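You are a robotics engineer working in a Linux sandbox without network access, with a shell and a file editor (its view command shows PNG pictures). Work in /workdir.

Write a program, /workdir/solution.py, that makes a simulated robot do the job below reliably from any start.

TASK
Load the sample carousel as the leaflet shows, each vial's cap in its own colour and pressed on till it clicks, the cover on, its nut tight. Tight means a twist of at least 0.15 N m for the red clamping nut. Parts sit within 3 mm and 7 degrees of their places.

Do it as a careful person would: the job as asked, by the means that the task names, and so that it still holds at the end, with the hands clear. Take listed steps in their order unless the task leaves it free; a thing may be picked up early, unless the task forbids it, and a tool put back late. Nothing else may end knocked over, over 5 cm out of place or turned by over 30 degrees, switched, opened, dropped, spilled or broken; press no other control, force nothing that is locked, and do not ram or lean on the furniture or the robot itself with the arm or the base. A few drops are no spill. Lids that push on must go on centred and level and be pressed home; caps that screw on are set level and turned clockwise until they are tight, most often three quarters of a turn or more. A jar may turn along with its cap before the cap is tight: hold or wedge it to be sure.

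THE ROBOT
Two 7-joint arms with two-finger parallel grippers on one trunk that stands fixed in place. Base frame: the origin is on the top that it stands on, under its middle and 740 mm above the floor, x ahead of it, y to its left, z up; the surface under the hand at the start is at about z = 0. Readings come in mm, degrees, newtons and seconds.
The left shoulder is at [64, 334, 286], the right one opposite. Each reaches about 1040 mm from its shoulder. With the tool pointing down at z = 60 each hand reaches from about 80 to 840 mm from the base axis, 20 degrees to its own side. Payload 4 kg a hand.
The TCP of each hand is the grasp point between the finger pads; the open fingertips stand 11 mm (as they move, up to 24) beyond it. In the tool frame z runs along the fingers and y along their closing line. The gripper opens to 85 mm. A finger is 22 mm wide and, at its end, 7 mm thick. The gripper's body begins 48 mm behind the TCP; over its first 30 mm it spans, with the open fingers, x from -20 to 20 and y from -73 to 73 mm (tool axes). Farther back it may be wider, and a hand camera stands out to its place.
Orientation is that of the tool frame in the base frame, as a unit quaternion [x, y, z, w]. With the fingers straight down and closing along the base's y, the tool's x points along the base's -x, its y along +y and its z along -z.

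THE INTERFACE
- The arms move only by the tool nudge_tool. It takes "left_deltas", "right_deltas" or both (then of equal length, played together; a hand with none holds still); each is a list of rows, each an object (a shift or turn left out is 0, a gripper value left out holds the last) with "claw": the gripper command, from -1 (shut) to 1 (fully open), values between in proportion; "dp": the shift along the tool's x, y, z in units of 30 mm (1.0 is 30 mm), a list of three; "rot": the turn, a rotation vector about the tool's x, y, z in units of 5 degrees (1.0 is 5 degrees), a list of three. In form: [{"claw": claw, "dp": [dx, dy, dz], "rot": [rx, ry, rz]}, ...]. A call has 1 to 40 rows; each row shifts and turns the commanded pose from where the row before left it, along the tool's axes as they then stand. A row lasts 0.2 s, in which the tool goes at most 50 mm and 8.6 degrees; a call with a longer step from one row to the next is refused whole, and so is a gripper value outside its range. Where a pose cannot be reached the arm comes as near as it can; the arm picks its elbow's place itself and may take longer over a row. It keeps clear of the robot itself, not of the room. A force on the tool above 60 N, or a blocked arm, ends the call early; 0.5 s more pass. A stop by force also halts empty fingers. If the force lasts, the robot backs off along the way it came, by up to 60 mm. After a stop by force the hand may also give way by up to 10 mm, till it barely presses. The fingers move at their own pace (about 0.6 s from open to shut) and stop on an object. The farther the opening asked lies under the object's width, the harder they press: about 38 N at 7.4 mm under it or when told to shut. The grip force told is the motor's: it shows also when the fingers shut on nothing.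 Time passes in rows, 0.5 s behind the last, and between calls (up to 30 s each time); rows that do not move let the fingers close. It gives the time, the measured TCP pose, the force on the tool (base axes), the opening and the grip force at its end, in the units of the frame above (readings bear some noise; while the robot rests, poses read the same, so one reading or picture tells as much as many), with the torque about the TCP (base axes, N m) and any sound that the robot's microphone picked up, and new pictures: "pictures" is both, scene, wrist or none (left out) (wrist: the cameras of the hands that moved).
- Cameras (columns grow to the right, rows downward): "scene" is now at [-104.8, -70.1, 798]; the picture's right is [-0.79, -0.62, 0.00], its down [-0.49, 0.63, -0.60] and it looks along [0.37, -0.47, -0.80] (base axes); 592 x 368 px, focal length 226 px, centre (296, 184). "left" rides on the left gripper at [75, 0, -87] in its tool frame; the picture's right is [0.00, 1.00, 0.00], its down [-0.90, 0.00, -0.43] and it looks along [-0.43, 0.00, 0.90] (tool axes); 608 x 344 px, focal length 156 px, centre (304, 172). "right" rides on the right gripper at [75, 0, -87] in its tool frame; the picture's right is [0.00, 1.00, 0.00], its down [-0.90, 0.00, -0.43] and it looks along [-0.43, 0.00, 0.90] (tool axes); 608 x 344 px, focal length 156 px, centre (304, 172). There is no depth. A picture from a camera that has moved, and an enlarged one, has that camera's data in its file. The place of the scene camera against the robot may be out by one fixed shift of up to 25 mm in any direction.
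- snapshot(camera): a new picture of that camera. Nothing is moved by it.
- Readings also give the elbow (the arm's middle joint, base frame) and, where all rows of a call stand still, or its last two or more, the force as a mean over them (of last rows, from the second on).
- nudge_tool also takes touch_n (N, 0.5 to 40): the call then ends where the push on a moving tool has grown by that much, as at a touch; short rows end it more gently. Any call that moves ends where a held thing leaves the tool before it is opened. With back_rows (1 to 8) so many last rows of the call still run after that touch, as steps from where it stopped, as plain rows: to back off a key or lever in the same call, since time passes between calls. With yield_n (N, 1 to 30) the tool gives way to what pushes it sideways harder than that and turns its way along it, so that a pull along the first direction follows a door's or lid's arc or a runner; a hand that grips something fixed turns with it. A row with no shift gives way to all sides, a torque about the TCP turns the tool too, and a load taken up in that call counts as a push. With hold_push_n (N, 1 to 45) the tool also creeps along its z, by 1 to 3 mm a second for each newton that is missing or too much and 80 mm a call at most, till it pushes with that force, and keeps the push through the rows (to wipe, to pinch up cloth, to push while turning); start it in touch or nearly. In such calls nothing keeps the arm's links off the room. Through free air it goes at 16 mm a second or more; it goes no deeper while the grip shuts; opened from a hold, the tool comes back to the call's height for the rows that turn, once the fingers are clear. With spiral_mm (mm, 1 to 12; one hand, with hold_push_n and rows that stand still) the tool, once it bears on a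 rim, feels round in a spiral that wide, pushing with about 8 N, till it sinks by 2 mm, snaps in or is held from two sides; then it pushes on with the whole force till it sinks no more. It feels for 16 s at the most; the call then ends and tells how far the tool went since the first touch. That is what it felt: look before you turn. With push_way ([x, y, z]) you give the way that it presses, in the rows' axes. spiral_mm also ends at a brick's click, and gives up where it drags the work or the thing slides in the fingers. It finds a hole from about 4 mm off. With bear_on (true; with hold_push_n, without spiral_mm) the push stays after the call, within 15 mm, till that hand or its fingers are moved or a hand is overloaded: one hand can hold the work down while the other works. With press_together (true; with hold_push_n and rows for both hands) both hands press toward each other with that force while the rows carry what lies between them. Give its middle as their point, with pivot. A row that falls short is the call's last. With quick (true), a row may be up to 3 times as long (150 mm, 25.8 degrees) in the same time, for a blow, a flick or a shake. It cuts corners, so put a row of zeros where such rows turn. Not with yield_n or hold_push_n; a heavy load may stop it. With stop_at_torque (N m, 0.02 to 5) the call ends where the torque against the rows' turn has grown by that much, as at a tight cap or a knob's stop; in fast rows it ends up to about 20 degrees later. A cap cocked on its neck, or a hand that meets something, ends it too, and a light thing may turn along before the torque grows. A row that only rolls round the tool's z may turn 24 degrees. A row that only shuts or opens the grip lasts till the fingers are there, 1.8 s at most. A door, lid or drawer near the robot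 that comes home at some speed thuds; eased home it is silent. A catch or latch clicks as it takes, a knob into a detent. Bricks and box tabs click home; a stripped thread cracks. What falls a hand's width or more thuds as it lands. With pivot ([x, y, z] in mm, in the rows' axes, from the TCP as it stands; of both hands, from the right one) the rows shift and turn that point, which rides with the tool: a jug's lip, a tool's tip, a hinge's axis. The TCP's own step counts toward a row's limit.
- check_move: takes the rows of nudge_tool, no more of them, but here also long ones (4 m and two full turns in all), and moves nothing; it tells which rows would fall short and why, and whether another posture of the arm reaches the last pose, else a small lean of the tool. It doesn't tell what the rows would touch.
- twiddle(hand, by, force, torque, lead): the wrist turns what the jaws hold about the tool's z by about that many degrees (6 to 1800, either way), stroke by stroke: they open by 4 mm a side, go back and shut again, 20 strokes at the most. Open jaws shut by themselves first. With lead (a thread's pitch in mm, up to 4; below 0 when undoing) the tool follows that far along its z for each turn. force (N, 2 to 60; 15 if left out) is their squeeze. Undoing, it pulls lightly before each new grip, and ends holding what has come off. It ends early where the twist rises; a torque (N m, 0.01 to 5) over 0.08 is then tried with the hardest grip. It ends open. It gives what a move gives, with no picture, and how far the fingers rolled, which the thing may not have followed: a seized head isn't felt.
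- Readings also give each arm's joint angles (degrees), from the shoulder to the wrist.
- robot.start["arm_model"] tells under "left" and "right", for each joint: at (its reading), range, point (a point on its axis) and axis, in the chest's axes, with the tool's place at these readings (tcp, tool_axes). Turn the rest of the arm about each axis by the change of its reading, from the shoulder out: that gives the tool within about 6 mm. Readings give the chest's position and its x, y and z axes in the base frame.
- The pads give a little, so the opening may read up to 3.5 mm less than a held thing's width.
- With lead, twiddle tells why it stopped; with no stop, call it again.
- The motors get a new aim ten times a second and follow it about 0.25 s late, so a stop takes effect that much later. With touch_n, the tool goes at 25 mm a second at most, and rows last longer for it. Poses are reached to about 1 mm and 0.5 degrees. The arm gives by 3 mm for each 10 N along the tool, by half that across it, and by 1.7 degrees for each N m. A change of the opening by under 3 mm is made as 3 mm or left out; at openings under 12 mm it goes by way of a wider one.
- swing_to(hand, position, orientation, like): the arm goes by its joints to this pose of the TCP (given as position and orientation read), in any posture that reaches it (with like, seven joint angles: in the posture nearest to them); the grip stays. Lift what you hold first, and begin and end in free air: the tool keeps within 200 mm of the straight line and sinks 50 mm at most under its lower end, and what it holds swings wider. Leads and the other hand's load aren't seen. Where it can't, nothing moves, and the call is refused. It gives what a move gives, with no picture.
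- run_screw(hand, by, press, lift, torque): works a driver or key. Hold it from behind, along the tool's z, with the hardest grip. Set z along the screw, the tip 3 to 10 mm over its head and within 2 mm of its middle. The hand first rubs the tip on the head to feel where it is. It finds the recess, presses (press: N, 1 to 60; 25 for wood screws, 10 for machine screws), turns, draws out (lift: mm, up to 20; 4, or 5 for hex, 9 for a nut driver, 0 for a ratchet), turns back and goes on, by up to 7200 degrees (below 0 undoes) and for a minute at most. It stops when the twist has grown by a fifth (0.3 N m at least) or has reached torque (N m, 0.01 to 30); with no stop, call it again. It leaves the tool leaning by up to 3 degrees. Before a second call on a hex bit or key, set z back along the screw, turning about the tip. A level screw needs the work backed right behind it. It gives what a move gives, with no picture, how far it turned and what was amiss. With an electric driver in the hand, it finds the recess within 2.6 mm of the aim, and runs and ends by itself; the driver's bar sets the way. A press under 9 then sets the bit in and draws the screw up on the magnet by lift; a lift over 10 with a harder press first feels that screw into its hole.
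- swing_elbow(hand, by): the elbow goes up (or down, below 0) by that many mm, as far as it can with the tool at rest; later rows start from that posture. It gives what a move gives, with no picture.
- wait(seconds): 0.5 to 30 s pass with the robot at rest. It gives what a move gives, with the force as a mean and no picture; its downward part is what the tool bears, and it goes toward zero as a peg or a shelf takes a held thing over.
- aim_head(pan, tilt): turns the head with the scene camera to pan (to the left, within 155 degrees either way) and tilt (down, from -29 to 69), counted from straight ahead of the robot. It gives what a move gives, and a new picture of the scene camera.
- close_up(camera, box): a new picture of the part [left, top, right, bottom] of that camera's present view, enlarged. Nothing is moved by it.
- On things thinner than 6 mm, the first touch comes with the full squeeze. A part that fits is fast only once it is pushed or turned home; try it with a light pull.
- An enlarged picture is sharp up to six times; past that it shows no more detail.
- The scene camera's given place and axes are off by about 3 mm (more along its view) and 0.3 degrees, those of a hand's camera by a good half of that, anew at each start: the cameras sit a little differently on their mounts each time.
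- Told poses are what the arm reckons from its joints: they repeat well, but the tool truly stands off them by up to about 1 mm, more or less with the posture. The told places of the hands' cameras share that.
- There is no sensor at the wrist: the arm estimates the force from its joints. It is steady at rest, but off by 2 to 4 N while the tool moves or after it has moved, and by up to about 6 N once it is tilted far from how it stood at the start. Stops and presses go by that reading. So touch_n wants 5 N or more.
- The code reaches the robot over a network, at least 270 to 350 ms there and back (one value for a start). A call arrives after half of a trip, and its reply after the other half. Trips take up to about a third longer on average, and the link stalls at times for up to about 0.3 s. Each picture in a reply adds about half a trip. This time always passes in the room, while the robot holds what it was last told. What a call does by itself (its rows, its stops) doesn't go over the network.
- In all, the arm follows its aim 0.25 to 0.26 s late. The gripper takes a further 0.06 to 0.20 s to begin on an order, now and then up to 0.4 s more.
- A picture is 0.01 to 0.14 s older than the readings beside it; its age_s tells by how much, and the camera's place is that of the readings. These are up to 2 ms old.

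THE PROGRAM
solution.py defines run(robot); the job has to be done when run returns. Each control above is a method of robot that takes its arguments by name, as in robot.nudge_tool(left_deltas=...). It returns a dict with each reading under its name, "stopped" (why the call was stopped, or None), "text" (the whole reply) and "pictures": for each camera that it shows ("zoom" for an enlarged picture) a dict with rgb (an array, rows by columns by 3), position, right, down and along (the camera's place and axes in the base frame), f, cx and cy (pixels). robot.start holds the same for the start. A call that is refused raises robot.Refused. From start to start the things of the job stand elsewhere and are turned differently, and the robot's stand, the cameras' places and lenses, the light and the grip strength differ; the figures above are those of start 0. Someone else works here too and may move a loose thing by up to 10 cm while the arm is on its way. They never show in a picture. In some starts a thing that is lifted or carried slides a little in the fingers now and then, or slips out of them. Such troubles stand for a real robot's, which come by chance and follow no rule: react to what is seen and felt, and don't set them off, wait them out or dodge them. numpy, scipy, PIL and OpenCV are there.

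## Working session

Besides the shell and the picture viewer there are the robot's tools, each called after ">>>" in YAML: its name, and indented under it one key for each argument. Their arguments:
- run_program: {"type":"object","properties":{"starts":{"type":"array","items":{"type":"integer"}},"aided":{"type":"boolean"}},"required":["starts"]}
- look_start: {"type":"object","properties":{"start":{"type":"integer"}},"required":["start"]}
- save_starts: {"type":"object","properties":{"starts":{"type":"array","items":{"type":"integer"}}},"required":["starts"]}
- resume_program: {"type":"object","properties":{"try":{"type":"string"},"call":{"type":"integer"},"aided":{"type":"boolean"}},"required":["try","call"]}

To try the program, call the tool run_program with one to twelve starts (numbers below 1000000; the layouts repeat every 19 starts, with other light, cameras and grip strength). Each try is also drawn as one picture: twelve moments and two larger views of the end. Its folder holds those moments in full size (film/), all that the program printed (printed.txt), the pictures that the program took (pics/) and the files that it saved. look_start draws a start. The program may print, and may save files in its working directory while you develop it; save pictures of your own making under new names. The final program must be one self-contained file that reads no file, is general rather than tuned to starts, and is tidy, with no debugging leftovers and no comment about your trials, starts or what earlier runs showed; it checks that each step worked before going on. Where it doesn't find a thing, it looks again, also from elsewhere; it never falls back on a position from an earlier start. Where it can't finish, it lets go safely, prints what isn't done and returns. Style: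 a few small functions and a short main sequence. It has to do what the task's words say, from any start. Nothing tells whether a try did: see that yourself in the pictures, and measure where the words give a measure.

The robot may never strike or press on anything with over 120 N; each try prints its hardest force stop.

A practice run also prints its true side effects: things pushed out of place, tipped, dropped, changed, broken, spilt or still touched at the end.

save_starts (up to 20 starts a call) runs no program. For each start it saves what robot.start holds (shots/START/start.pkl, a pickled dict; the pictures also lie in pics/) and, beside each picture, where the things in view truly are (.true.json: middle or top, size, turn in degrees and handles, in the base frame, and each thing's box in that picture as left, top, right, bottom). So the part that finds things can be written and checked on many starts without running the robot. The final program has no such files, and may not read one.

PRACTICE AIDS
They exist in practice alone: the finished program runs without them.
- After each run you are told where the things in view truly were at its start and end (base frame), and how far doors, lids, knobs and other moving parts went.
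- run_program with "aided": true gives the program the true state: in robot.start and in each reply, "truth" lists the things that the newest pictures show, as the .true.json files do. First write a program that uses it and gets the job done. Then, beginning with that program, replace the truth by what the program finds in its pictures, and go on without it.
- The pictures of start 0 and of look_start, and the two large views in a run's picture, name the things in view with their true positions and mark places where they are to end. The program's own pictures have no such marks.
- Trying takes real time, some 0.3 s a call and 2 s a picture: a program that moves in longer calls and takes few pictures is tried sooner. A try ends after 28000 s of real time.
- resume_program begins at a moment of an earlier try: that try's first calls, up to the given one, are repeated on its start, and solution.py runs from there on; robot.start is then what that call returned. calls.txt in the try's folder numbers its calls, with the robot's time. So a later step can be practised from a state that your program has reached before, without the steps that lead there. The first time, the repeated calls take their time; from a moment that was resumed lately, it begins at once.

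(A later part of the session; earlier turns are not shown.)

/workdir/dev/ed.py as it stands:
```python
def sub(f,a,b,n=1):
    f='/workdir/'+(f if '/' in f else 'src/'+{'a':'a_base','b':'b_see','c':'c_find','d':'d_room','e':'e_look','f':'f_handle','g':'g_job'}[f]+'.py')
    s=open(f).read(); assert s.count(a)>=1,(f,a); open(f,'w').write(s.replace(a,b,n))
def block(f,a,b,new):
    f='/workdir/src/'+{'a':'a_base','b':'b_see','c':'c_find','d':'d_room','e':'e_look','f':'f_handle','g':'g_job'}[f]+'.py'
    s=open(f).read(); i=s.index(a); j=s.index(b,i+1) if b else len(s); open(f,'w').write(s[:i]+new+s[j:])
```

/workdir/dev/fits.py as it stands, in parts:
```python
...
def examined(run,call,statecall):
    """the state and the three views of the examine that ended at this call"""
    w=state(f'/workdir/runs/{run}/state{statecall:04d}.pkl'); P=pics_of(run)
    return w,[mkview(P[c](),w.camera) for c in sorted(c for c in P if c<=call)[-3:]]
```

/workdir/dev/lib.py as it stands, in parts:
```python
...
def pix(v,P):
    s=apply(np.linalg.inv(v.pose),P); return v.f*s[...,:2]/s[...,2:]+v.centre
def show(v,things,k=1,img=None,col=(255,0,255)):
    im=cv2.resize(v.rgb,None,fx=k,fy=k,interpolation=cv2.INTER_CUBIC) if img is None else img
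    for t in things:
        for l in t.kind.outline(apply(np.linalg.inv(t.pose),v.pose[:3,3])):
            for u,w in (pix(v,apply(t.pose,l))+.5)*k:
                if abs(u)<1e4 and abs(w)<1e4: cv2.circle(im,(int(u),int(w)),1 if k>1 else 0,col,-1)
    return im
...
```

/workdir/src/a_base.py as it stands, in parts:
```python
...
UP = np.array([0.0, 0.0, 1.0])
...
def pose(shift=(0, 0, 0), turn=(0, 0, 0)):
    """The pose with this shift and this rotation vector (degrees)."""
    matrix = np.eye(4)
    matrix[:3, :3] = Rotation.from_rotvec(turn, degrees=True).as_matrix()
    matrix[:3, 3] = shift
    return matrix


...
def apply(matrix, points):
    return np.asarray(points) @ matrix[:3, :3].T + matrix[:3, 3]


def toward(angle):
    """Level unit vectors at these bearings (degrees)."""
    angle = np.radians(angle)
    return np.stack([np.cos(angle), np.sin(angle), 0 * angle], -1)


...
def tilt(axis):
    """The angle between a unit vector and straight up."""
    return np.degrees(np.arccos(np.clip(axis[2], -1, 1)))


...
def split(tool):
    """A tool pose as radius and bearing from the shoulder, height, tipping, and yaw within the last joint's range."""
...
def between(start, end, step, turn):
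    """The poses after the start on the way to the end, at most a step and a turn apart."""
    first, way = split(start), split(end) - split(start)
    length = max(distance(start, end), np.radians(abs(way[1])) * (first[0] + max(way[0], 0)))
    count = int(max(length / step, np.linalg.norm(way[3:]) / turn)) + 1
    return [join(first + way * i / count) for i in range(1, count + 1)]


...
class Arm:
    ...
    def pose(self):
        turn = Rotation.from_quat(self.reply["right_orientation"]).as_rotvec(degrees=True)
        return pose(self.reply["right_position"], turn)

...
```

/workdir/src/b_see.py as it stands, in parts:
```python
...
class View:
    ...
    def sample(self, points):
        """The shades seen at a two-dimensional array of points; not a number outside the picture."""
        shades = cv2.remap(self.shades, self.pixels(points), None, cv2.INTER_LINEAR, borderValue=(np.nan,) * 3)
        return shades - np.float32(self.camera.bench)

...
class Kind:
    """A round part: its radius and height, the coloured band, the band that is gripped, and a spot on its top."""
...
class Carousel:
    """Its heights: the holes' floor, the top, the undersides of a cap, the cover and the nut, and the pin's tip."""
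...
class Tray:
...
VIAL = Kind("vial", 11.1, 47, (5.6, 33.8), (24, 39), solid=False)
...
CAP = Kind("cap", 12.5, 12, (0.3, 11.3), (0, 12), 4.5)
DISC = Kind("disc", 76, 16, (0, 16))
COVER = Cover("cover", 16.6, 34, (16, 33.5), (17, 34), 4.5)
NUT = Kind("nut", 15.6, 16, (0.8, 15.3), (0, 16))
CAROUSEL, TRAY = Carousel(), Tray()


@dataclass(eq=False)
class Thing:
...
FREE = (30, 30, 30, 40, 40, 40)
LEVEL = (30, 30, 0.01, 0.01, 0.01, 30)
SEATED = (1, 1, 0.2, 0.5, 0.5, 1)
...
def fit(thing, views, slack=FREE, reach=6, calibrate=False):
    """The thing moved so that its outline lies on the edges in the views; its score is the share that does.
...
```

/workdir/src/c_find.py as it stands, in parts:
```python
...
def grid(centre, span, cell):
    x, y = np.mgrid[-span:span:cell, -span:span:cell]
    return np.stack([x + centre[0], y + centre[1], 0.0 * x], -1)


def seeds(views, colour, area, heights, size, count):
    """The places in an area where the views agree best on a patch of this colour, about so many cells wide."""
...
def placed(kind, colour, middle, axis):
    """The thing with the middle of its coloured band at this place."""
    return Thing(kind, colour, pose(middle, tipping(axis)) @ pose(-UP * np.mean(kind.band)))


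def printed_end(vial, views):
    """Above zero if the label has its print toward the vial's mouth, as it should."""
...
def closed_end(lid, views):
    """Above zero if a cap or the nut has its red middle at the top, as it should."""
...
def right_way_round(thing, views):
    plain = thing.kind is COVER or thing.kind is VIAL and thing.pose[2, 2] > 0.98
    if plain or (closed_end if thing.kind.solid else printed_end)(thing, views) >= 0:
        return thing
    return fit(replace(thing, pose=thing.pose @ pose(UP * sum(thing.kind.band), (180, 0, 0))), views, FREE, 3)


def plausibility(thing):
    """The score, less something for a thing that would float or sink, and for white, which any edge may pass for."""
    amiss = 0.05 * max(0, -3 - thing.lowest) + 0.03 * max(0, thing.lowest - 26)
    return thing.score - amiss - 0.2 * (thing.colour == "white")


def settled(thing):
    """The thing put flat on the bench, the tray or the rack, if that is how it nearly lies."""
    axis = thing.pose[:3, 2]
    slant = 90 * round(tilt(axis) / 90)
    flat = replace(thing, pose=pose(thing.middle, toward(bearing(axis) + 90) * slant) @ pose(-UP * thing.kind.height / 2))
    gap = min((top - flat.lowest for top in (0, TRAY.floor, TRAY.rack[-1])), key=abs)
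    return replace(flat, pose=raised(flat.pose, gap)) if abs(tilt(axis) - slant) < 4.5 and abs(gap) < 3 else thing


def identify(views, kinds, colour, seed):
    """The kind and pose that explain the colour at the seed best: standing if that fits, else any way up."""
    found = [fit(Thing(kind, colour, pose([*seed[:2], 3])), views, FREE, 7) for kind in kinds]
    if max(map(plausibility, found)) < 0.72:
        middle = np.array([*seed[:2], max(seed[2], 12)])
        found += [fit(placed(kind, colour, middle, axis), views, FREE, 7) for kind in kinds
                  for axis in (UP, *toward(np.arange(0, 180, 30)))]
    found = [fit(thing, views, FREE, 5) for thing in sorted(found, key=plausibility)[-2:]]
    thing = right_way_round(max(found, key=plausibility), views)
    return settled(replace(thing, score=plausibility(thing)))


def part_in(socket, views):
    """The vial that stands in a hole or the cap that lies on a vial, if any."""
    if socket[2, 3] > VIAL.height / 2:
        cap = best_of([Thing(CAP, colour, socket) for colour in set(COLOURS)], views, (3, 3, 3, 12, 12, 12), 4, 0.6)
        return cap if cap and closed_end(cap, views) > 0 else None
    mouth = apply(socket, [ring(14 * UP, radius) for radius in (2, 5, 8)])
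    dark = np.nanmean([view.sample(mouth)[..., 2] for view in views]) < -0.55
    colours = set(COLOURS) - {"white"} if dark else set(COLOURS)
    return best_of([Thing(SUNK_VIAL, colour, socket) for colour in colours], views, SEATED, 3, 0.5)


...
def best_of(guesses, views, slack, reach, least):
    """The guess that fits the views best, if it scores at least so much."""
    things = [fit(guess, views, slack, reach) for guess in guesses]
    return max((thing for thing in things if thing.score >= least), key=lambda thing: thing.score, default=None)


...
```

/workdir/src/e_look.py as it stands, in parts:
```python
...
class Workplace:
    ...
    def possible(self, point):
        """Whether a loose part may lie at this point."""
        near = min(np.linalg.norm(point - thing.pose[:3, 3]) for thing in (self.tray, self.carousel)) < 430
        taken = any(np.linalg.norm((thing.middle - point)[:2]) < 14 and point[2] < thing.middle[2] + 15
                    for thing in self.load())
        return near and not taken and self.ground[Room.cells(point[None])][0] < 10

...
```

View /workdir/pics/m.png

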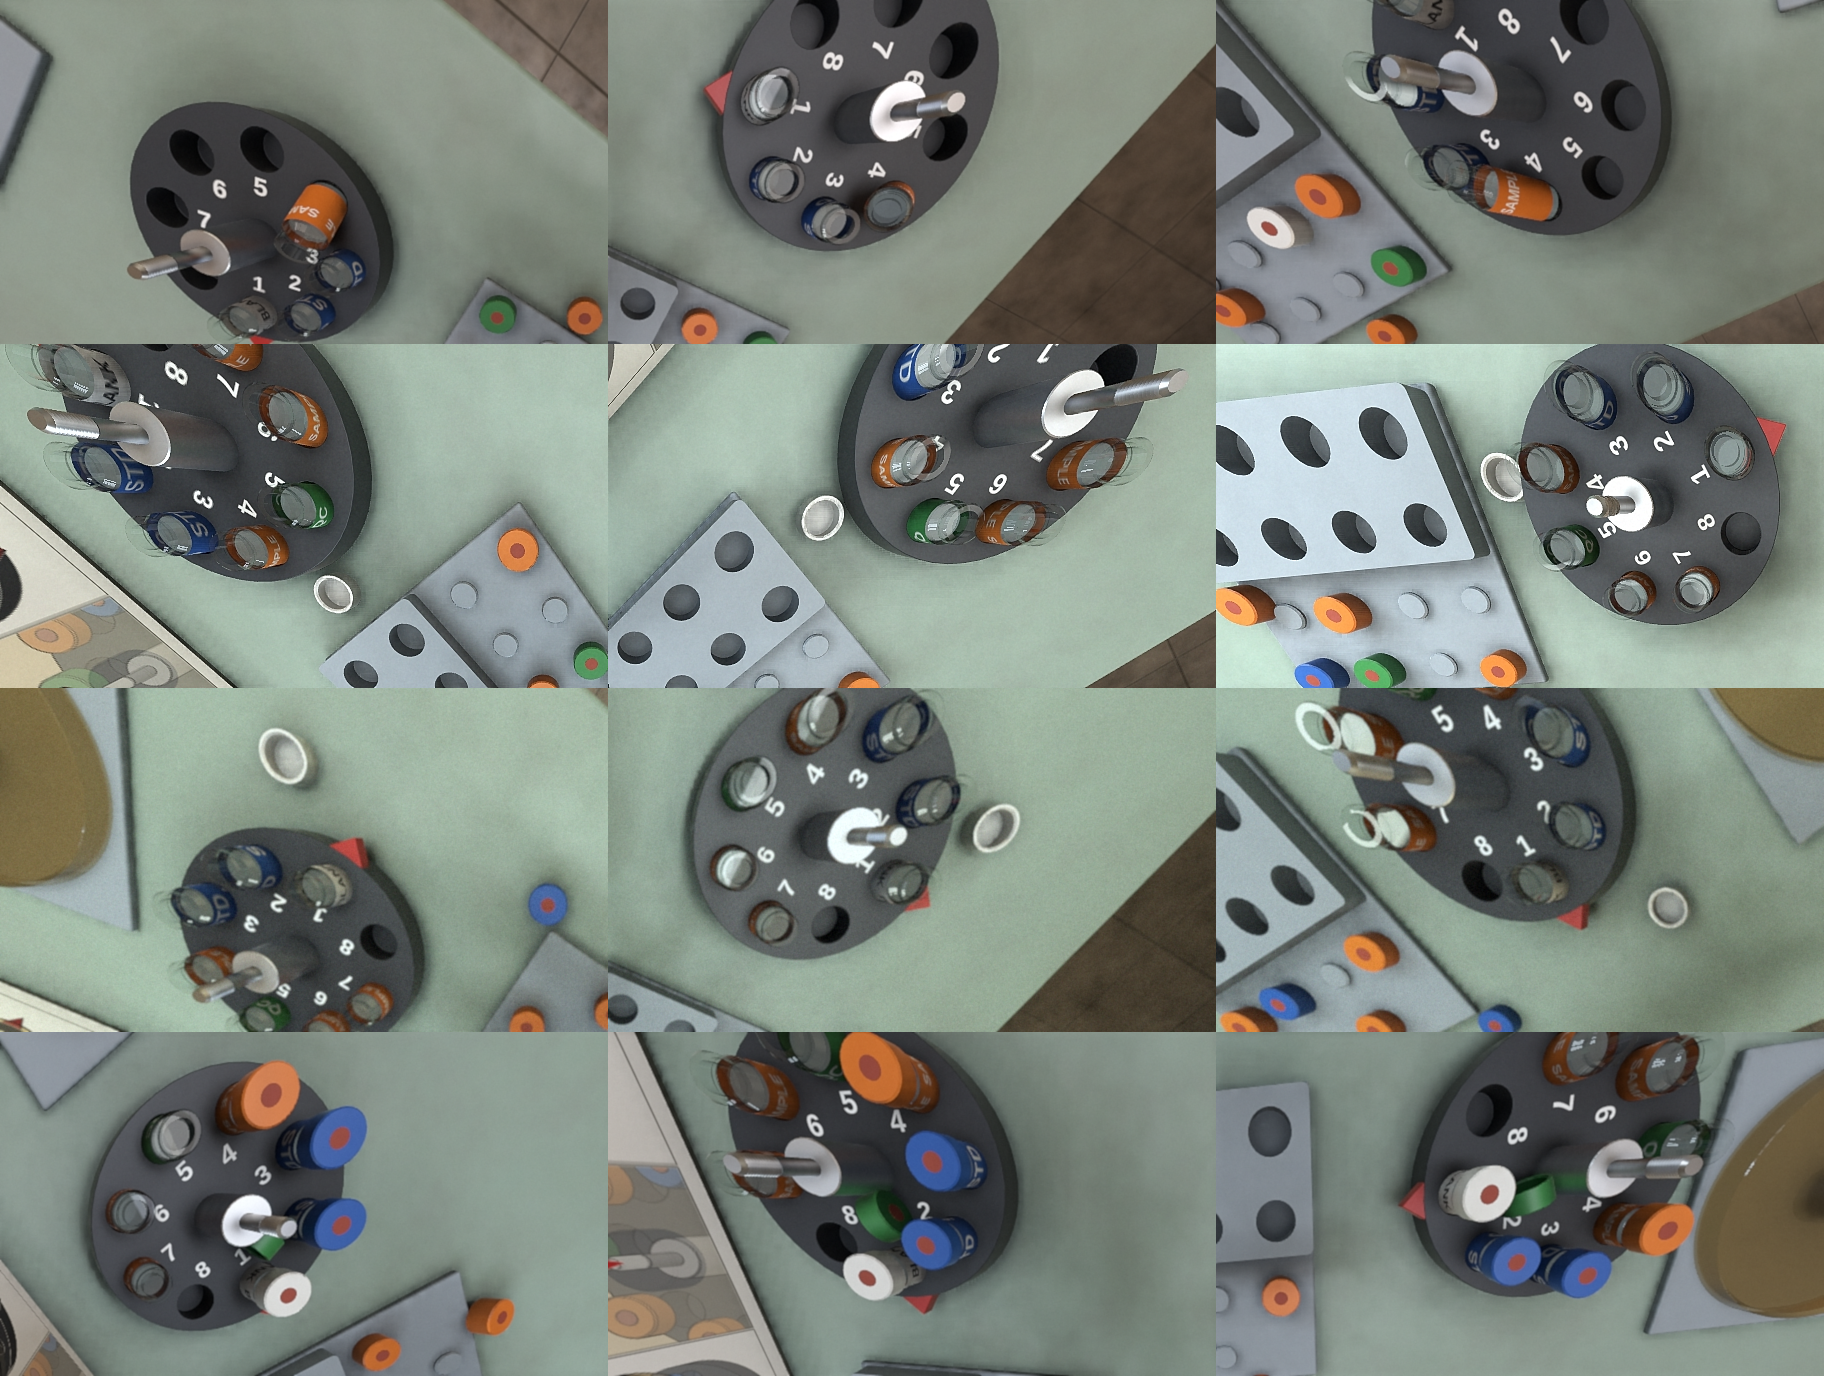

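```bash
cd /workdir; grep -h "examine" runs/031_start2/log.txt | grep -E "c317 |c551 " | cut -c1-300;  grep -h "examine" runs/031_start7/log.txt | grep -E "c341 " | cut -c1-300; cat > dev/t1.py <<'E'
exec(open('/workdir/dev/fits.py').read())
for run,call,sc,colour,true in [('031_start0',242,214,'orange',(461,-637,37)),('031_start2',317,288,'white',(490,-502,6)),('031_start7',341,313,'white',(502,-699,6)),('031_start12',418,389,'green',(536,-575,37))]:
    w,V=examined(run,call,sc); true=np.array(true,float)
    print(run)
    for s in seeds(V,colour,grid(true,100,2),range(3,40,4),10,8):
        d=np.linalg.norm((s-true)[:2]); print('  seed',s,round(d),w.possible(s))
        if d<20:
            t=identify(V,(CAP,VIAL),colour,s); print('     ->',t.name,t.middle,tilt(t.pose[:3,2]),t.score,w.possible(t.middle))
    if colour=='white':
        for ax in (UP,-UP):
            t=fit(fit(placed(CAP,colour,true,ax),V,FREE,7),V,FREE,4); print('   direct',t.middle,tilt(t.pose[:3,2]),t.score)
E
OMP_NUM_THREADS=1 python dev/t1.py
```

```text
589s c317 examine (479.9 -540.3 0.0) []
1179s c551 examine (547.6 -449.5 0.0) [[white cap (489.3 -502.7 10.0) 149.04 0.52]]
624s c341 examine (495.5 -632.0 0.0) []
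031_start0
  seed [ 451. -643.   31.] 12 True
     -> orange vial [ 450.2  -644.87   26.03] 146.0505294910156 0.4876607755230214 True
  seed [ 417. -539.   35.] 107 True
  seed [ 361. -737.    3.] 141 False
  seed [ 361. -539.    7.] 140 True
031_start2
  seed [ 490. -500.   11.] 2 True
     -> white cap [ 489.96 -500.18   12.5 ] 90.0 0.3460025173632057 True
  seed [ 588. -428.   15.] 123 True
  seed [ 474. -584.   23.] 84 True
  seed [ 472. -438.   35.] 66 True
  seed [ 518. -530.   39.] 40 False
  seed [ 518. -554.   31.] 59 True
  seed [ 558. -530.   35.] 74 False
  seed [ 514. -572.    3.] 74 True
   direct [ 489.75 -502.13    6.65] 3.547775225285413 0.6698253295848406
   direct [ 490.19 -501.48    9.53] 146.8743079100589 0.5960944703404036
031_start7
  seed [ 502. -701.   15.] 2 True
     -> white cap [ 502.26 -700.12   10.87] 149.11851549515637 0.4308656286783232 True
  seed [ 588. -601.   39.] 130 False
  seed [ 488. -635.   27.] 66 False
  seed [ 498. -649.   23.] 50 True
  seed [ 534. -627.   19.] 79 True
  seed [ 600. -615.    7.] 129 True
  seed [ 574. -765.    3.] 98 True
  seed [ 570. -635.   39.] 93 False
   direct [ 501.68 -698.39    6.95] 19.49293022759615 0.6571513242192285
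   direct [ 502.63 -699.55    8.04] 140.89959015302014 0.6429600439411257
031_start12
  seed [ 534. -573.   39.] 3 True
     -> green cap [ 535.38 -574.36   37.64] 92.0700821581075 0.436085378933771 True
  seed [ 608. -615.   15.] 82 False
  seed [ 552. -547.    3.] 32 True
  seed [ 558. -597.    3.] 31 True
  seed [ 506. -571.    3.] 30 True
```

```bash
cd /workdir; cat > dev/t1.py <<'E'
exec(open('/workdir/dev/fits.py').read())
rows=[]
for run,call,sc,colour,true in [('031_start2',317,288,'white',(490,-502,6)),('031_start7',341,313,'white',(502,-699,6))]:
    w,V=examined(run,call,sc); true=np.array(true,float)
    t0=placed(CAP,colour,true,-UP); t=fit(t0,V,(3,3,.1,.1,.1,.1),2); print(t.middle,t.score)
    r=[]
    for v in V:
        im=show(v,[t],k=5); u,x=((pix(v,t.middle)+.5)*5).astype(int); c=cv2.copyMakeBorder(im,200,200,200,200,0)[x:x+400,u:u+400]; r.append(c)
        print(v.sample(apply(t.pose,np.array([[(r,0,0) for r in (0,5,9,11.5,14,17)]])))[0].T)
    rows.append(np.hstack(r))
cv2.imwrite('pics/m.png',np.vstack(rows)[...,::-1])
E
OMP_NUM_THREADS=1 python dev/t1.py
```

```text
[ 489.71 -502.08    5.81] 0.8106971081085368
[[ 0.1   0.1   0.1   0.1   0.06  0.05]
 [ 0.04  0.05  0.04  0.06 -0.01 -0.01]
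 [-0.07  0.01 -0.06  0.29 -0.57 -0.65]]
[[ 0.1   0.1   0.11  0.1   0.01  0.01]
 [ 0.05  0.05  0.03  0.07  0.01  0.01]
 [ 0.12  0.   -0.42  0.3  -0.32 -0.25]]
[[ 0.09  0.11  0.1   0.1  -0.02 -0.02]
 [ 0.03  0.04 -0.    0.06 -0.02 -0.01]
 [-0.01 -0.37 -0.46  0.28 -0.31 -0.3 ]]
[ 501.88 -699.62    5.83] 0.7993190038281315
[[ 0.08  0.09  0.1   0.1   0.09  0.06]
 [ 0.05  0.06  0.08  0.05 -0.06 -0.04]
 [ 0.09  0.18  0.09  0.31 -0.16 -0.33]]
[[ 0.09  0.11  0.11  0.11  0.01  0.02]
 [ 0.05  0.07  0.02  0.05 -0.    0.  ]
 [ 0.01 -0.32 -0.43  0.24 -0.08 -0.05]]
[[ 0.09  0.09  0.11  0.11  0.03  0.01]
 [ 0.05  0.06 -0.    0.03 -0.   -0.02]
 [-0.05 -0.27 -0.57  0.12 -0.31 -0.28]]
```

View /workdir/pics/m.png

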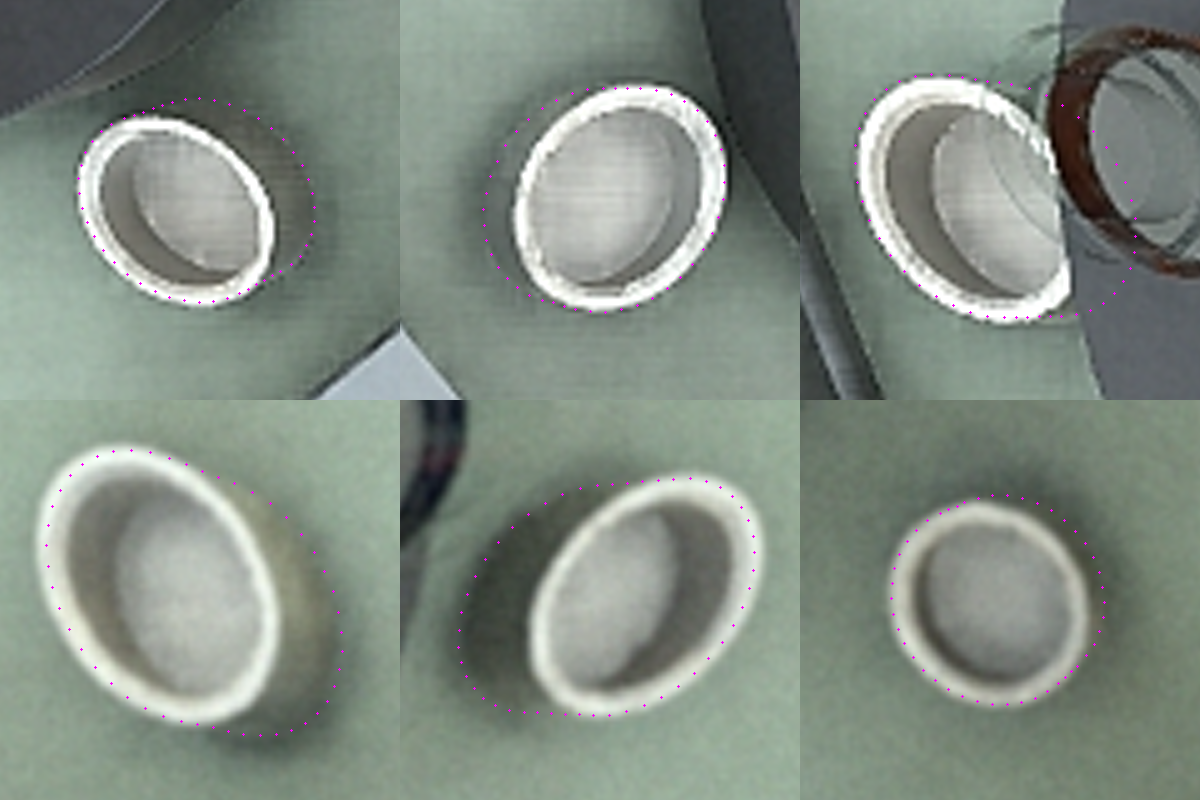

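```bash
cd /workdir; cat dev/evalfind.py; cp -r src /tmp/src_before; cat > /tmp/e.py <<'E'
exec(open('/workdir/dev/ed.py').read())
sub('c','''    return fit(replace(thing, pose=thing.pose @ pose(UP * sum(thing.kind.band), (180, 0, 0))), views, FREE, 3)
''','''    turned = replace(thing, pose=thing.pose @ pose(UP * sum(thing.kind.band), (180, 0, 0)))
    return max((fit(turned, views, slack, 3) for slack in (FREE, SEATED)), key=plausibility)
''')
sub('c','''    thing = right_way_round(max(found, key=plausibility), views)
''','''    found += [fit(Thing(kind, colour, pose([*seed[:2], z])), views, LEVEL, 4) for kind in kinds for z in FLOORS]
    thing = right_way_round(max(found, key=plausibility), views)
''')
sub('c','for top in (0, TRAY.floor, TRAY.rack[-1]))','for top in FLOORS)')
sub('b','''CAROUSEL, TRAY = Carousel(), Tray()
''','''CAROUSEL, TRAY = Carousel(), Tray()
FLOORS = (0, TRAY.floor, TRAY.rack[-1])
''')
sub('a','''    count = int(max(length / step, np.linalg.norm(way[3:]) / turn)) + 1
''','''    count = int(max(length / step, (np.linalg.norm(way[3:6]) + abs(way[6])) / turn)) + 1
''')
E
python /tmp/e.py; cat > dev/t1.py <<'E'
exec(open('/workdir/dev/fits.py').read())
for run,call,sc,colour,true in [('031_start0',242,214,'orange',(461,-637,37)),('031_start2',317,288,'white',(490,-502,6)),('031_start2',551,288,'white',(490,-502,6)),('031_start7',341,313,'white',(502,-699,6)),('031_start12',418,389,'green',(536,-575,37))]:
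    w,V=examined(run,call,sc); true=np.array(true,float)
    print(run)
    for s in seeds(V,colour,grid(true,100,2),range(3,40,4),10,8):
        d=np.linalg.norm((s-true)[:2])
        if w.possible(s):
            t=identify(V,(CAP,VIAL),colour,s); print('     ->',round(d),t.name,t.middle,tilt(t.pose[:3,2]),t.score,w.possible(t.middle))
E
OMP_NUM_THREADS=1 python dev/t1.py
```

```text
exec(open('/workdir/dev/lib.py').read())
import time,warnings; warnings.simplefilter('ignore')
def load(s):
    D=pickle.load(open(glob.glob(f'/workdir/runs/020_start{s}/data.pkl')[0],'rb')); cam=Camera(D['offset'],D['bench'])
    D['tr']=Thing(TRAY,None,D['tray']); D['V']=[(c,[mkview(p,cam) for p in ps]) for c,ps in D['looks']]; D['cam']=cam; return D
def ev(s):
    D=load(s); t0=time.time(); P=[]
    for c,V in D['V']: P+=find_parts(V,c,[pose(p) for p in apply(D['tr'].pose,TRAY.holes+6*UP)],lambda p:D['ground'][tuple(((p[:2]-AREA[0,0,:2]+2)/4).astype(int))]<10 and np.linalg.norm((p-D['carousel'][:3,3])[:2])>75)
    P=distinct(P); out=''; used=set(); errs={'vial':[],'cap':[]}
    for t in D['truth']:
        if 'vial' not in t['name'] and 'cap' not in t['name']: continue
        n=t['name'].replace('snap ',''); m=[p for p in P if p.name==n and np.linalg.norm(p.middle-t['centre'])<15]
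        if not m: out+=f'\n {s} MISS {n} {t["centre"]} {t["tilt"]}'; continue
        p=m[0]; used.add(id(p)); e=p.middle-t['centre']; dt=tilt(p.pose[:3,2])-t['tilt']; errs[p.kind.name].append([*e,dt,p.score])
        if np.linalg.norm(e)>2.3 or abs(dt)>5 or p.score<.6: out+=f'\n {s} off {n} {t["centre"]} tilt {t["tilt"]} {e.round(1)} {dt:.0f} {p.score:.2f}'
    for p in P:
        if id(p) not in used: out+=f'\n {s} FALSE {p.name} {p.middle.round()} {tilt(p.pose[:3,2]):.0f} {p.score:.2f}'
    return out,errs,time.time()-t0,[(p.kind.name,p.kind.band,p.colour,p.pose,p.score) for p in P]
if __name__=='__main__':
    from multiprocessing import Pool
    S=[int(a) for a in sys.argv[1:]] or [38,43,44,45,48,49,51,53]; R=Pool(2).map(ev,S)
    L=''.join(r[0] for r in R).strip().split('\n'); print('\n'.join(L[:28])); print(len(L),'lines; time',np.mean([r[2] for r in R]).round())
    for k in ('vial','cap'):
        e=np.array(sum((r[1][k] for r in R),[])); print(k,len(e),'median',np.median(e,0),'mad*1.5',1.5*np.median(abs(e-np.median(e,0)),0))
    pickle.dump(dict(zip(S,[r[3] for r in R])),open('/tmp/found.pkl','wb'))

031_start0
     -> 12 orange vial [ 450.2  -644.87   26.03] 146.0505294910156 0.4876607755230214 True
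     -> 107 orange cap [ 406.19 -515.68   14.09] 79.39217432243505 0.680493978217099 True
     -> 140 orange cap [ 366.49 -546.57   25.79] 97.79561374376753 0.16566564656537155 True
031_start2
     -> 2 white cap [ 489.72 -502.08    6.  ] 180.0 0.6156211359222981 True
     -> 123 white vial [ 585.21 -428.4    43.5 ] 0.0 0.36402746290093463 True
     -> 84 white cap [ 471.82 -587.85   12.5 ] 90.00000000000001 0.3427921273897306 True
     -> 66 white vial [ 476.61 -443.33   22.19] 15.373353853243746 0.33770025656796104 True
     -> 59 white vial [ 519.1  -553.11   29.5 ] 0.0 0.31245426434600615 True
     -> 74 white vial [ 509.41 -573.93   10.65] 84.73974762180406 0.2735086481765474 True
031_start2
     -> 2 white cap [ 489.91 -502.03    6.  ] 180.0 0.6564138745107797 True
     -> 88 white vial [ 563.81 -561.8    24.07] 101.8544182242407 0.5565478678092817 True
     -> 56 white cap [ 512.27 -555.19   40.81] 69.30274446966605 0.2345050580235002 True
     -> 76 white cap [ 470.52 -573.14   32.5 ] 90.0 0.4701434870349382 True
     -> 44 white vial [ 531.37 -525.6    14.76] 85.21781283617352 0.2458933417619823 True
     -> 75 white cap [ 540.46 -558.14   26.38] 171.56681581705908 0.3704753109440096 True
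     -> 37 white cap [ 495.32 -534.4    15.92] 120.9930220803976 0.3770781887988583 True
031_start7
     -> 2 white cap [ 501.87 -699.31    6.  ] 180.0 0.6117325872379 True
     -> 50 white cap [ 496.47 -646.53   22.24] 94.4443817951689 0.3503335609930332 True
     -> 79 white cap [ 533.02 -629.99   12.5 ] 90.00000000000001 0.3511268478916026 True
     -> 129 white cap [ 603.77 -616.37    7.22] 175.0667912428995 0.4048425304063636 True
     -> 98 white vial [ 577.51 -765.19   23.5 ] 0.0 0.2944973530907653 True
031_start12
     -> 3 green cap [ 535.38 -574.36   37.64] 92.0700821581075 0.436085378933771 True
     -> 32 green cap [ 535.37 -574.38   37.64] 92.34867448496846 0.43181639011291895 True
     -> 31 green cap [ 550.28 -584.82   23.64] 88.89149706211495 0.18916172750089918 True
     -> 30 green cap [ 519.4  -577.59   24.26] 130.26844297315913 0.16915253696927599 True
```

```bash
cd /workdir; cat > dev/t2.py <<'E'
exec(open('/workdir/dev/fits.py').read())
w,V=examined('031_start0',242,214)
seed=np.array([451,-643,31.])
R=[]
for ax in (UP,*toward(np.arange(0,180,30)),*((toward(np.arange(0,360,60))+UP)/2**.5)):
    t=fit(placed(VIAL,'orange',seed,ax),V,FREE,7); t2=fit(t,V,FREE,5); print(ax,t.middle,round(tilt(t.pose[:3,2])),round(t.score,2),'|',t2.middle,t2.pose[:3,2],round(t2.score,2),round(printed_end(t2,V),3)); R.append(t2)
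t=max(R,key=lambda t:t.score)
cv2.imwrite('pics/m.png',np.hstack([show(v,[t],k=2)[200:688,300:900] for v in V])[...,::-1])
E
OMP_NUM_THREADS=1 python dev/t2.py; OMP_NUM_THREADS=1 python dev/evalfind.py
```

```text
[0. 0. 1.] [ 454.09 -639.44   43.57] 12 0.42 | [ 454.11 -639.62   43.86] [0.19 0.09 0.98] 0.43 -0.037
[1. 0. 0.] [ 461.43 -639.49   34.9 ] 64 0.27 | [ 461.59 -639.51   35.02] [ 0.9  -0.01  0.43] 0.26 0.081
[0.87 0.5  0.  ] [ 451.77 -641.39   30.14] 98 0.22 | [ 449.16 -643.46   31.66] [ 0.72  0.66 -0.23] 0.24 -0.005
[0.5  0.87 0.  ] [ 449.25 -643.26   31.89] 103 0.24 | [ 449.2  -643.43   31.59] [ 0.72  0.66 -0.23] 0.24 -0.006
[0. 1. 0.] [ 450.24 -632.46   32.48] 64 0.33 | [ 453.08 -635.43   42.  ] [0.13 0.51 0.85] 0.7 0.16
[-0.5   0.87  0.  ] [ 450.09 -635.39   23.7 ] 85 0.24 | [ 451.01 -635.11   22.97] [-0.48  0.87  0.08] 0.25 0.047
[-0.87  0.5   0.  ] [ 444.69 -636.28   28.95] 79 0.28 | [ 444.66 -636.24   28.88] [-0.83  0.52  0.19] 0.26 0.071
[0.71 0.   0.71] [ 457.02 -645.27   40.34] 38 0.27 | [ 453.37 -646.51   41.34] [ 0.13 -0.45  0.88] 0.35 -0.011
[0.35 0.61 0.71] [ 453.22 -635.64   42.27] 31 0.72 | [ 453.25 -635.65   42.26] [0.14 0.5  0.86] 0.69 0.157
[-0.35  0.61  0.71] [ 453.13 -635.43   41.91] 32 0.71 | [ 453.21 -635.61   42.24] [0.13 0.5  0.86] 0.7 0.157
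[-0.71  0.    0.71] [ 444.63 -642.43   42.05] 35 0.31 | [ 444.76 -642.16   42.21] [-0.56 -0.14  0.82] 0.3 0.002
[-0.35 -0.61  0.71] [ 449.24 -644.92   42.23] 22 0.34 | [ 449.05 -645.12   42.9 ] [-0.2  -0.31  0.93] 0.36 -0.034
[ 0.35 -0.61  0.71] [ 453.13 -646.62   41.06] 28 0.35 | [ 453.28 -646.5    41.42] [ 0.12 -0.45  0.89] 0.36 -0.012
38 off orange cap [300.0, -443.0, 12.0] tilt 0 [0.3 0.8 0. ] 180 0.98
 38 off orange cap [405.0, -515.0, 12.0] tilt 0 [ 0.  -0.7 -6. ] 180 0.97
 43 off white cap [374.0, -484.0, 12.0] tilt 0 [ 0.3  0.3 -6. ] 0 0.76
 43 off orange cap [343.0, -515.0, 12.0] tilt 0 [ 0.2 -0.9 -6. ] 0 0.98
 43 off green cap [365.0, -559.0, 12.0] tilt 0 [-0.   0.3 -6. ] 180 0.98
 43 off orange cap [312.0, -422.0, 12.0] tilt 0 [-0.1 -0.3 -6. ] 0 0.98
 44 off orange cap [380.0, -558.0, 12.0] tilt 0 [-0.7 -0.7 -6. ] 180 0.98
 44 off orange cap [312.0, -422.0, 12.0] tilt 0 [-0.3  0.1 -6. ] 180 0.98
 45 off white cap [374.0, -484.0, 12.0] tilt 0 [-0.7  0.3 -6. ] 0 0.78
 45 off blue cap [343.0, -453.0, 12.0] tilt 0 [-1.2  0.7 -6. ] 180 0.99
 45 off orange cap [343.0, -515.0, 12.0] tilt 0 [-0.9  0.7 -6. ] 180 0.97
 45 off orange cap [405.0, -515.0, 12.0] tilt 0 [-0.9 -1.2 -6. ] 180 0.97
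 48 off blue cap [203.0, -400.0, 12.0] tilt 0 [-0.2 -0.1 -6. ] 180 1.00
 49 off blue cap [281.0, -453.0, 12.0] tilt 0 [-0.5  0.9 -6. ] 180 0.99
 49 off blue cap [343.0, -453.0, 12.0] tilt 0 [-1.2 -0.4 -6. ] 180 0.97
 49 off orange cap [405.0, -516.0, 12.0] tilt 0 [-0.1  0.1 -6. ] 180 0.98
 51 off green cap [312.0, -484.0, 12.0] tilt 0 [-0.6 -0.4 -6. ] 180 0.99
 53 off orange vial [305.0, -461.0, 30.0] tilt 0 [-0.9  0.4 -6.5] 0 0.78
 53 off white cap [374.0, -484.0, 12.0] tilt 0 [-0.5 -0.1 -0.1] 5 0.76
 53 off orange cap [405.0, -515.0, 12.0] tilt 0 [-0.9 -0.6 -6. ] 180 0.94
 53 FALSE orange vial [ 439. -481.   29.] 0 0.54
21 lines; time 31.0
vial 56 median [-0.1   0.14 -0.52  0.13  0.76] mad*1.5 [0.49 0.44 0.03 0.19 0.07]
cap 56 median [-0.17  0.07  0.    0.    0.98] mad*1.5 [0.46 0.42 0.16 0.   0.02]
```

View /workdir/pics/m.png

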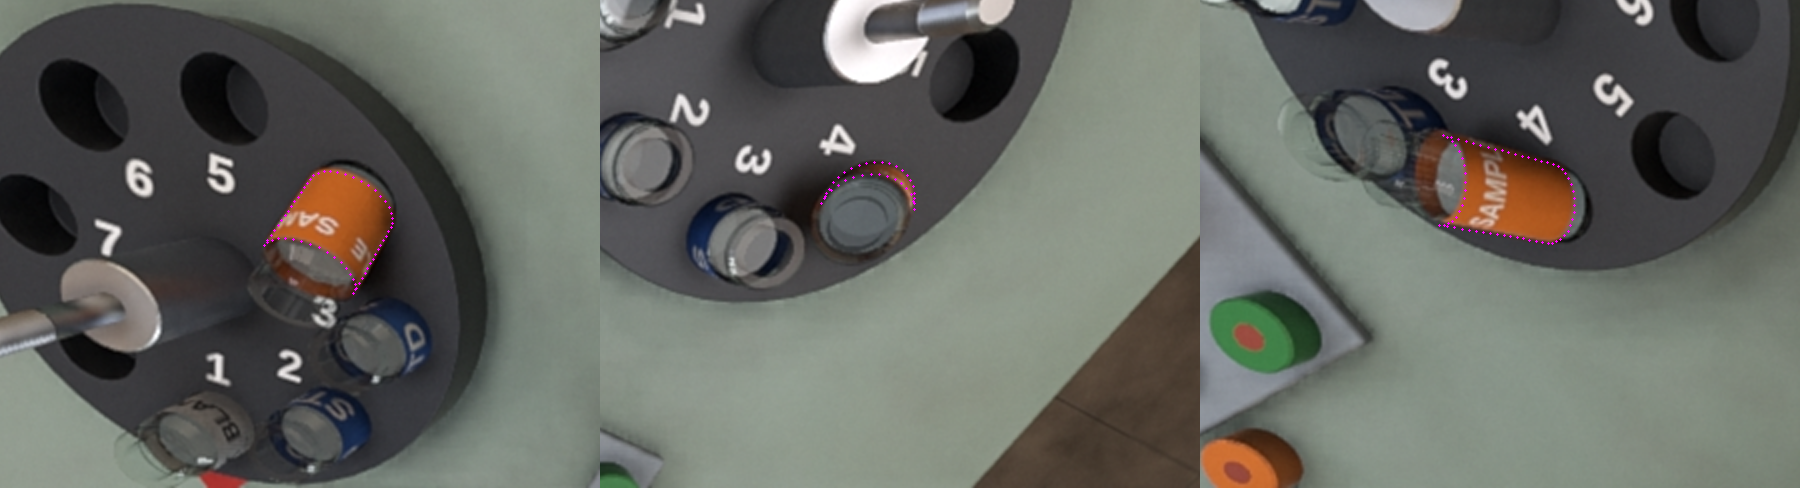

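```bash
cd /workdir; cat > /tmp/e.py <<'E'
exec(open('/workdir/dev/ed.py').read())
block('c','def identify','def part_in','''def identify(views, kinds, colour, seed):
    """The kind and pose that explain the colour at the seed best: standing if that fits, else any way up."""
    standing = [Thing(kind, colour, pose([*seed[:2], 3])) for kind in kinds]
    found = [fit(thing, views, FREE, 7) for thing in standing]
    if max(map(plausibility, found)) < 0.72:
        middle = np.array([*seed[:2], max(seed[2], 12)])
        axes = (UP, *toward(np.arange(0, 180, 30)), *(toward(np.arange(0, 360, 60)) + UP) / np.sqrt(2))
        found += [fit(placed(kind, colour, middle, axis), views, FREE, 7) for kind in kinds for axis in axes]
    thing = max((fit(thing, views, FREE, 5) for thing in sorted(found, key=plausibility)[-2:]), key=plausibility)
    thing = right_way_round(best_of(standing, views, STANDING, 4, thing.score + 0.1) or thing, views)
    return settled(replace(thing, score=plausibility(thing)))


''')
sub('c','for top in FLOORS)','for top in (0, TRAY.floor, TRAY.rack[-1]))')
sub('b','''FLOORS = (0, TRAY.floor, TRAY.rack[-1])
''','')
sub('b','''LEVEL = (''','''STANDING = (30, 30, 5, 0.01, 0.01, 0.01)
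LEVEL = (''')
sub('c','''    return max((fit(turned, views, slack, 3) for slack in (FREE, SEATED)), key=plausibility)
''','''    free = fit(turned, views, FREE, 3)
    return best_of([turned], views, SEATED, 3, free.score + 0.1) or free
''')
E
python /tmp/e.py; OMP_NUM_THREADS=1 python dev/t1.py | grep -E "^0|-> [0-9] |-> 1[0-9] "; OMP_NUM_THREADS=1 python dev/evalfind.py
```

```text
031_start0
     -> 12 orange vial [ 453.21 -635.61   42.24] 31.068654358498023 0.6985149584176791 True
031_start2
     -> 2 white vial [ 489.69 -496.49   24.49] 23.772761074840325 0.39854530933260907 True
031_start2
     -> 2 white cap [ 489.28 -502.65    9.85] 149.02997753650143 0.5112161696639301 True
031_start7
     -> 2 white cap [ 502.23 -700.13   10.84] 149.11933365206121 0.4427910032001367 True
031_start12
     -> 3 green cap [ 535.38 -574.37   37.64] 92.11798240590073 0.427064022304965 True
45 FALSE white vial [ 344. -322.   49.] 46 0.51
 53 off white cap [374.0, -484.0, 12.0] tilt 0 [-0.5 -0.1 -0.1] 5 0.76
 53 FALSE orange vial [ 439. -481.   29.] 0 0.54
3 lines; time 37.0
vial 56 median [-0.11  0.14 -0.52  0.13  0.76] mad*1.5 [0.49 0.43 0.03 0.19 0.08]
cap 56 median [-0.11  0.    0.    0.    0.98] mad*1.5 [0.45 0.32 0.   0.   0.01]
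```

```bash
cd /workdir; cat > dev/t2.py <<'E'
exec(open('/workdir/dev/fits.py').read())
for run,call,sc,colour,true in [('031_start2',317,288,'white',(490,-502,6)),('031_start2',551,288,'white',(490,-502,6)),('031_start7',341,313,'white',(502,-699,6))]:
    w,V=examined(run,call,sc); true=np.array(true,float)
    s=min(seeds(V,colour,grid(true,100,2),range(3,40,4),10,8),key=lambda s:np.linalg.norm((s-true)[:2]))
    for spot in (0,9.5,10,10.5):
      RIM=Kind("rim",12.5,0.1,(0,0.1),spot=spot)
      for z in (15,):
        rim=fit(Thing(RIM,colour,pose([*s[:2],z])),V,FREE,7); c=fit(Thing(CAP,colour,rim.pose@pose(turn=(180,0,0))),V,SEATED,2)
        print(run,spot,s,rim.pose[:3,3],round(tilt(rim.pose[:3,2])),round(rim.score,2),'|',c.middle,round(tilt(c.pose[:3,2])),round(c.score,2),round(closed_end(c,V),2))
E
OMP_NUM_THREADS=1 python dev/t2.py
```

```text
031_start2 0 [ 490. -500.   11.] [ 489.73 -502.1    12.31] 1 0.97 | [ 489.74 -502.11    6.32] 179 0.81 0.99
031_start2 9.5 [ 490. -500.   11.] [ 489.73 -502.19   12.86] 1 0.77 | [ 489.71 -502.12    6.83] 179 0.81 0.99
031_start2 10 [ 490. -500.   11.] [ 489.72 -502.13   12.31] 1 0.96 | [ 489.73 -502.11    6.32] 179 0.81 0.99
031_start2 10.5 [ 490. -500.   11.] [ 489.72 -502.06   11.16] 1 0.96 | [ 489.74 -502.07    5.24] 179 0.81 0.99
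031_start2 0 [ 490. -500.   11.] [ 489.89 -502.05   12.24] 1 1.0 | [ 489.88 -502.06    6.25] 179 0.89 1.0
031_start2 9.5 [ 490. -500.   11.] [ 490.04 -501.97   12.74] 2 0.86 | [ 489.92 -502.02    6.72] 178 0.87 1.0
031_start2 10 [ 490. -500.   11.] [ 489.92 -501.96   12.37] 1 0.97 | [ 489.9  -502.03    6.37] 179 0.89 1.0
031_start2 10.5 [ 490. -500.   11.] [ 489.71 -502.06   11.23] 0 0.98 | [ 489.82 -502.1     5.31] 180 0.89 1.0
031_start7 0 [ 502. -701.   15.] [ 502.99 -700.09   10.3 ] 10 0.88 | [ 503.87 -700.14    4.4 ] 170 0.67 1.07
031_start7 9.5 [ 502. -701.   15.] [ 502.11 -699.27   14.38] 2 0.85 | [ 502.   -699.43    8.36] 178 0.82 1.07
031_start7 10 [ 502. -701.   15.] [ 502.14 -699.55   13.34] 1 0.98 | [ 501.99 -699.52    7.37] 179 0.84 1.07
031_start7 10.5 [ 502. -701.   15.] [ 502.25 -699.81   11.37] 1 0.83 | [ 501.97 -699.71    5.52] 179 0.81 1.07
```

```bash
cd /workdir; cat > /tmp/e.py <<'E'
exec(open('/workdir/dev/ed.py').read())
sub('c','''    thing = right_way_round(best_of(standing, views, STANDING, 4, thing.score + 0.1) or thing, views)
''','''    if CAP in kinds and plausibility(thing) < 0.6:
        thing = max(thing, upturned_cap(views, colour, seed), key=plausibility)
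    thing = right_way_round(thing, views)
''')
sub('c','''    standing = [Thing(kind, colour, pose([*seed[:2], 3])) for kind in kinds]
    found = [fit(thing, views, FREE, 7) for thing in standing]
''','''    found = [fit(Thing(kind, colour, pose([*seed[:2], 3])), views, FREE, 7) for kind in kinds]
''')
sub('c','''def identify(''','''def upturned_cap(views, colour, seed):
    """A cap with its open end up, fitted by its rim, since its shaded side may show no edge."""
    rim = fit(Thing(RIM, colour, pose([*seed[:2], 15])), views, FREE, 7)
    return fit(Thing(CAP, colour, rim.pose @ pose(turn=(180, 0, 0))), views, SEATED, 2)


def identify(''')
sub('b','''STANDING = (30, 30, 5, 0.01, 0.01, 0.01)
''','')
sub('b','''DISC = Kind(''','''RIM = Kind("rim", 12.5, 0.1, (0, 0.1), spot=10.2)
DISC = Kind(''')
sub('c','''    free = fit(turned, views, FREE, 3)
    return best_of([turned], views, SEATED, 3, free.score + 0.1) or free
''','''    return fit(turned, views, FREE, 3)
''')
E
python /tmp/e.py; OMP_NUM_THREADS=1 python dev/t1.py | grep -E "^0|-> [0-9] |-> 1[0-9] "; OMP_NUM_THREADS=1 python dev/evalfind.py
```

```text
031_start0
     -> 12 orange vial [ 453.21 -635.61   42.24] 31.068654358498023 0.6985149584176791 True
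031_start2
     -> 2 white cap [ 489.74 -502.09    6.  ] 180.0 0.6131440756956346 True
031_start2
     -> 2 white cap [ 489.87 -502.05    6.  ] 179.99999879258172 0.6908346648428667 True
031_start7
     -> 2 white cap [ 501.98 -699.61    6.  ] 180.0 0.6214218984233821 True
031_start12
     -> 3 green cap [ 535.38 -574.37   37.64] 92.11798240590073 0.427064022304965 True
45 FALSE white vial [ 344. -322.   49.] 46 0.51
 53 off white cap [374.0, -484.0, 12.0] tilt 0 [-0.5 -0.1 -0.1] 5 0.76
 53 FALSE orange vial [ 439. -481.   29.] 0 0.54
3 lines; time 40.0
vial 56 median [-0.11  0.14 -0.52  0.13  0.76] mad*1.5 [0.49 0.43 0.03 0.19 0.08]
cap 56 median [-0.11  0.    0.    0.    0.98] mad*1.5 [0.45 0.32 0.   0.   0.01]
```

```bash
cd /workdir; python - <<'E'
import glob,re,collections,numpy as np
S=collections.defaultdict(list)
for f in glob.glob('runs/02[4-7]_*/log.txt'):
    best={}
    for l in open(f):
        if 'load_vial' in l: break
        for n,x,y,z,t,s in re.findall(r'\[(\w+ \w+) \((\S+) (\S+) (\S+)\) (\S+) (\S+?)\]',l):
            p=np.array([x,y,z],float); k=next((k for k in best if k[0]==n and np.linalg.norm(p-k[1:])<10),(n,*p)); best[k]=max(best.get(k,0),float(s))
    need=collections.Counter(f'{c} {k}' for c in "white blue blue orange green orange orange".split() for k in('vial','cap'))
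    for k,s in sorted(best.items(),key=lambda kv:-kv[1]):
        if need[k[0]]>0: need[k[0]]-=1; S[k[0]].append(s)
        else: S['false '+k[0]].append(s)
for k,v in S.items(): print(k,len(v),np.sort(v)[:8] if 'false' not in k else np.sort(v)[::-1][:12])
E
```

```text
blue cap 68 [0.85 0.88 0.88 0.89 0.89 0.94 0.94 0.95]
orange cap 102 [0.59 0.6  0.86 0.88 0.88 0.89 0.9  0.92]
green cap 34 [0.89 0.96 0.96 0.96 0.97 0.97 0.97 0.97]
orange vial 102 [0.65 0.66 0.67 0.68 0.68 0.68 0.69 0.69]
blue vial 68 [0.57 0.58 0.58 0.6  0.6  0.61 0.61 0.62]
white vial 34 [0.71 0.75 0.75 0.75 0.76 0.76 0.77 0.77]
green vial 34 [0.61 0.65 0.66 0.71 0.72 0.72 0.73 0.74]
white cap 34 [0.66 0.73 0.73 0.73 0.74 0.74 0.74 0.74]
false orange vial 2 [0.53 0.52]
```

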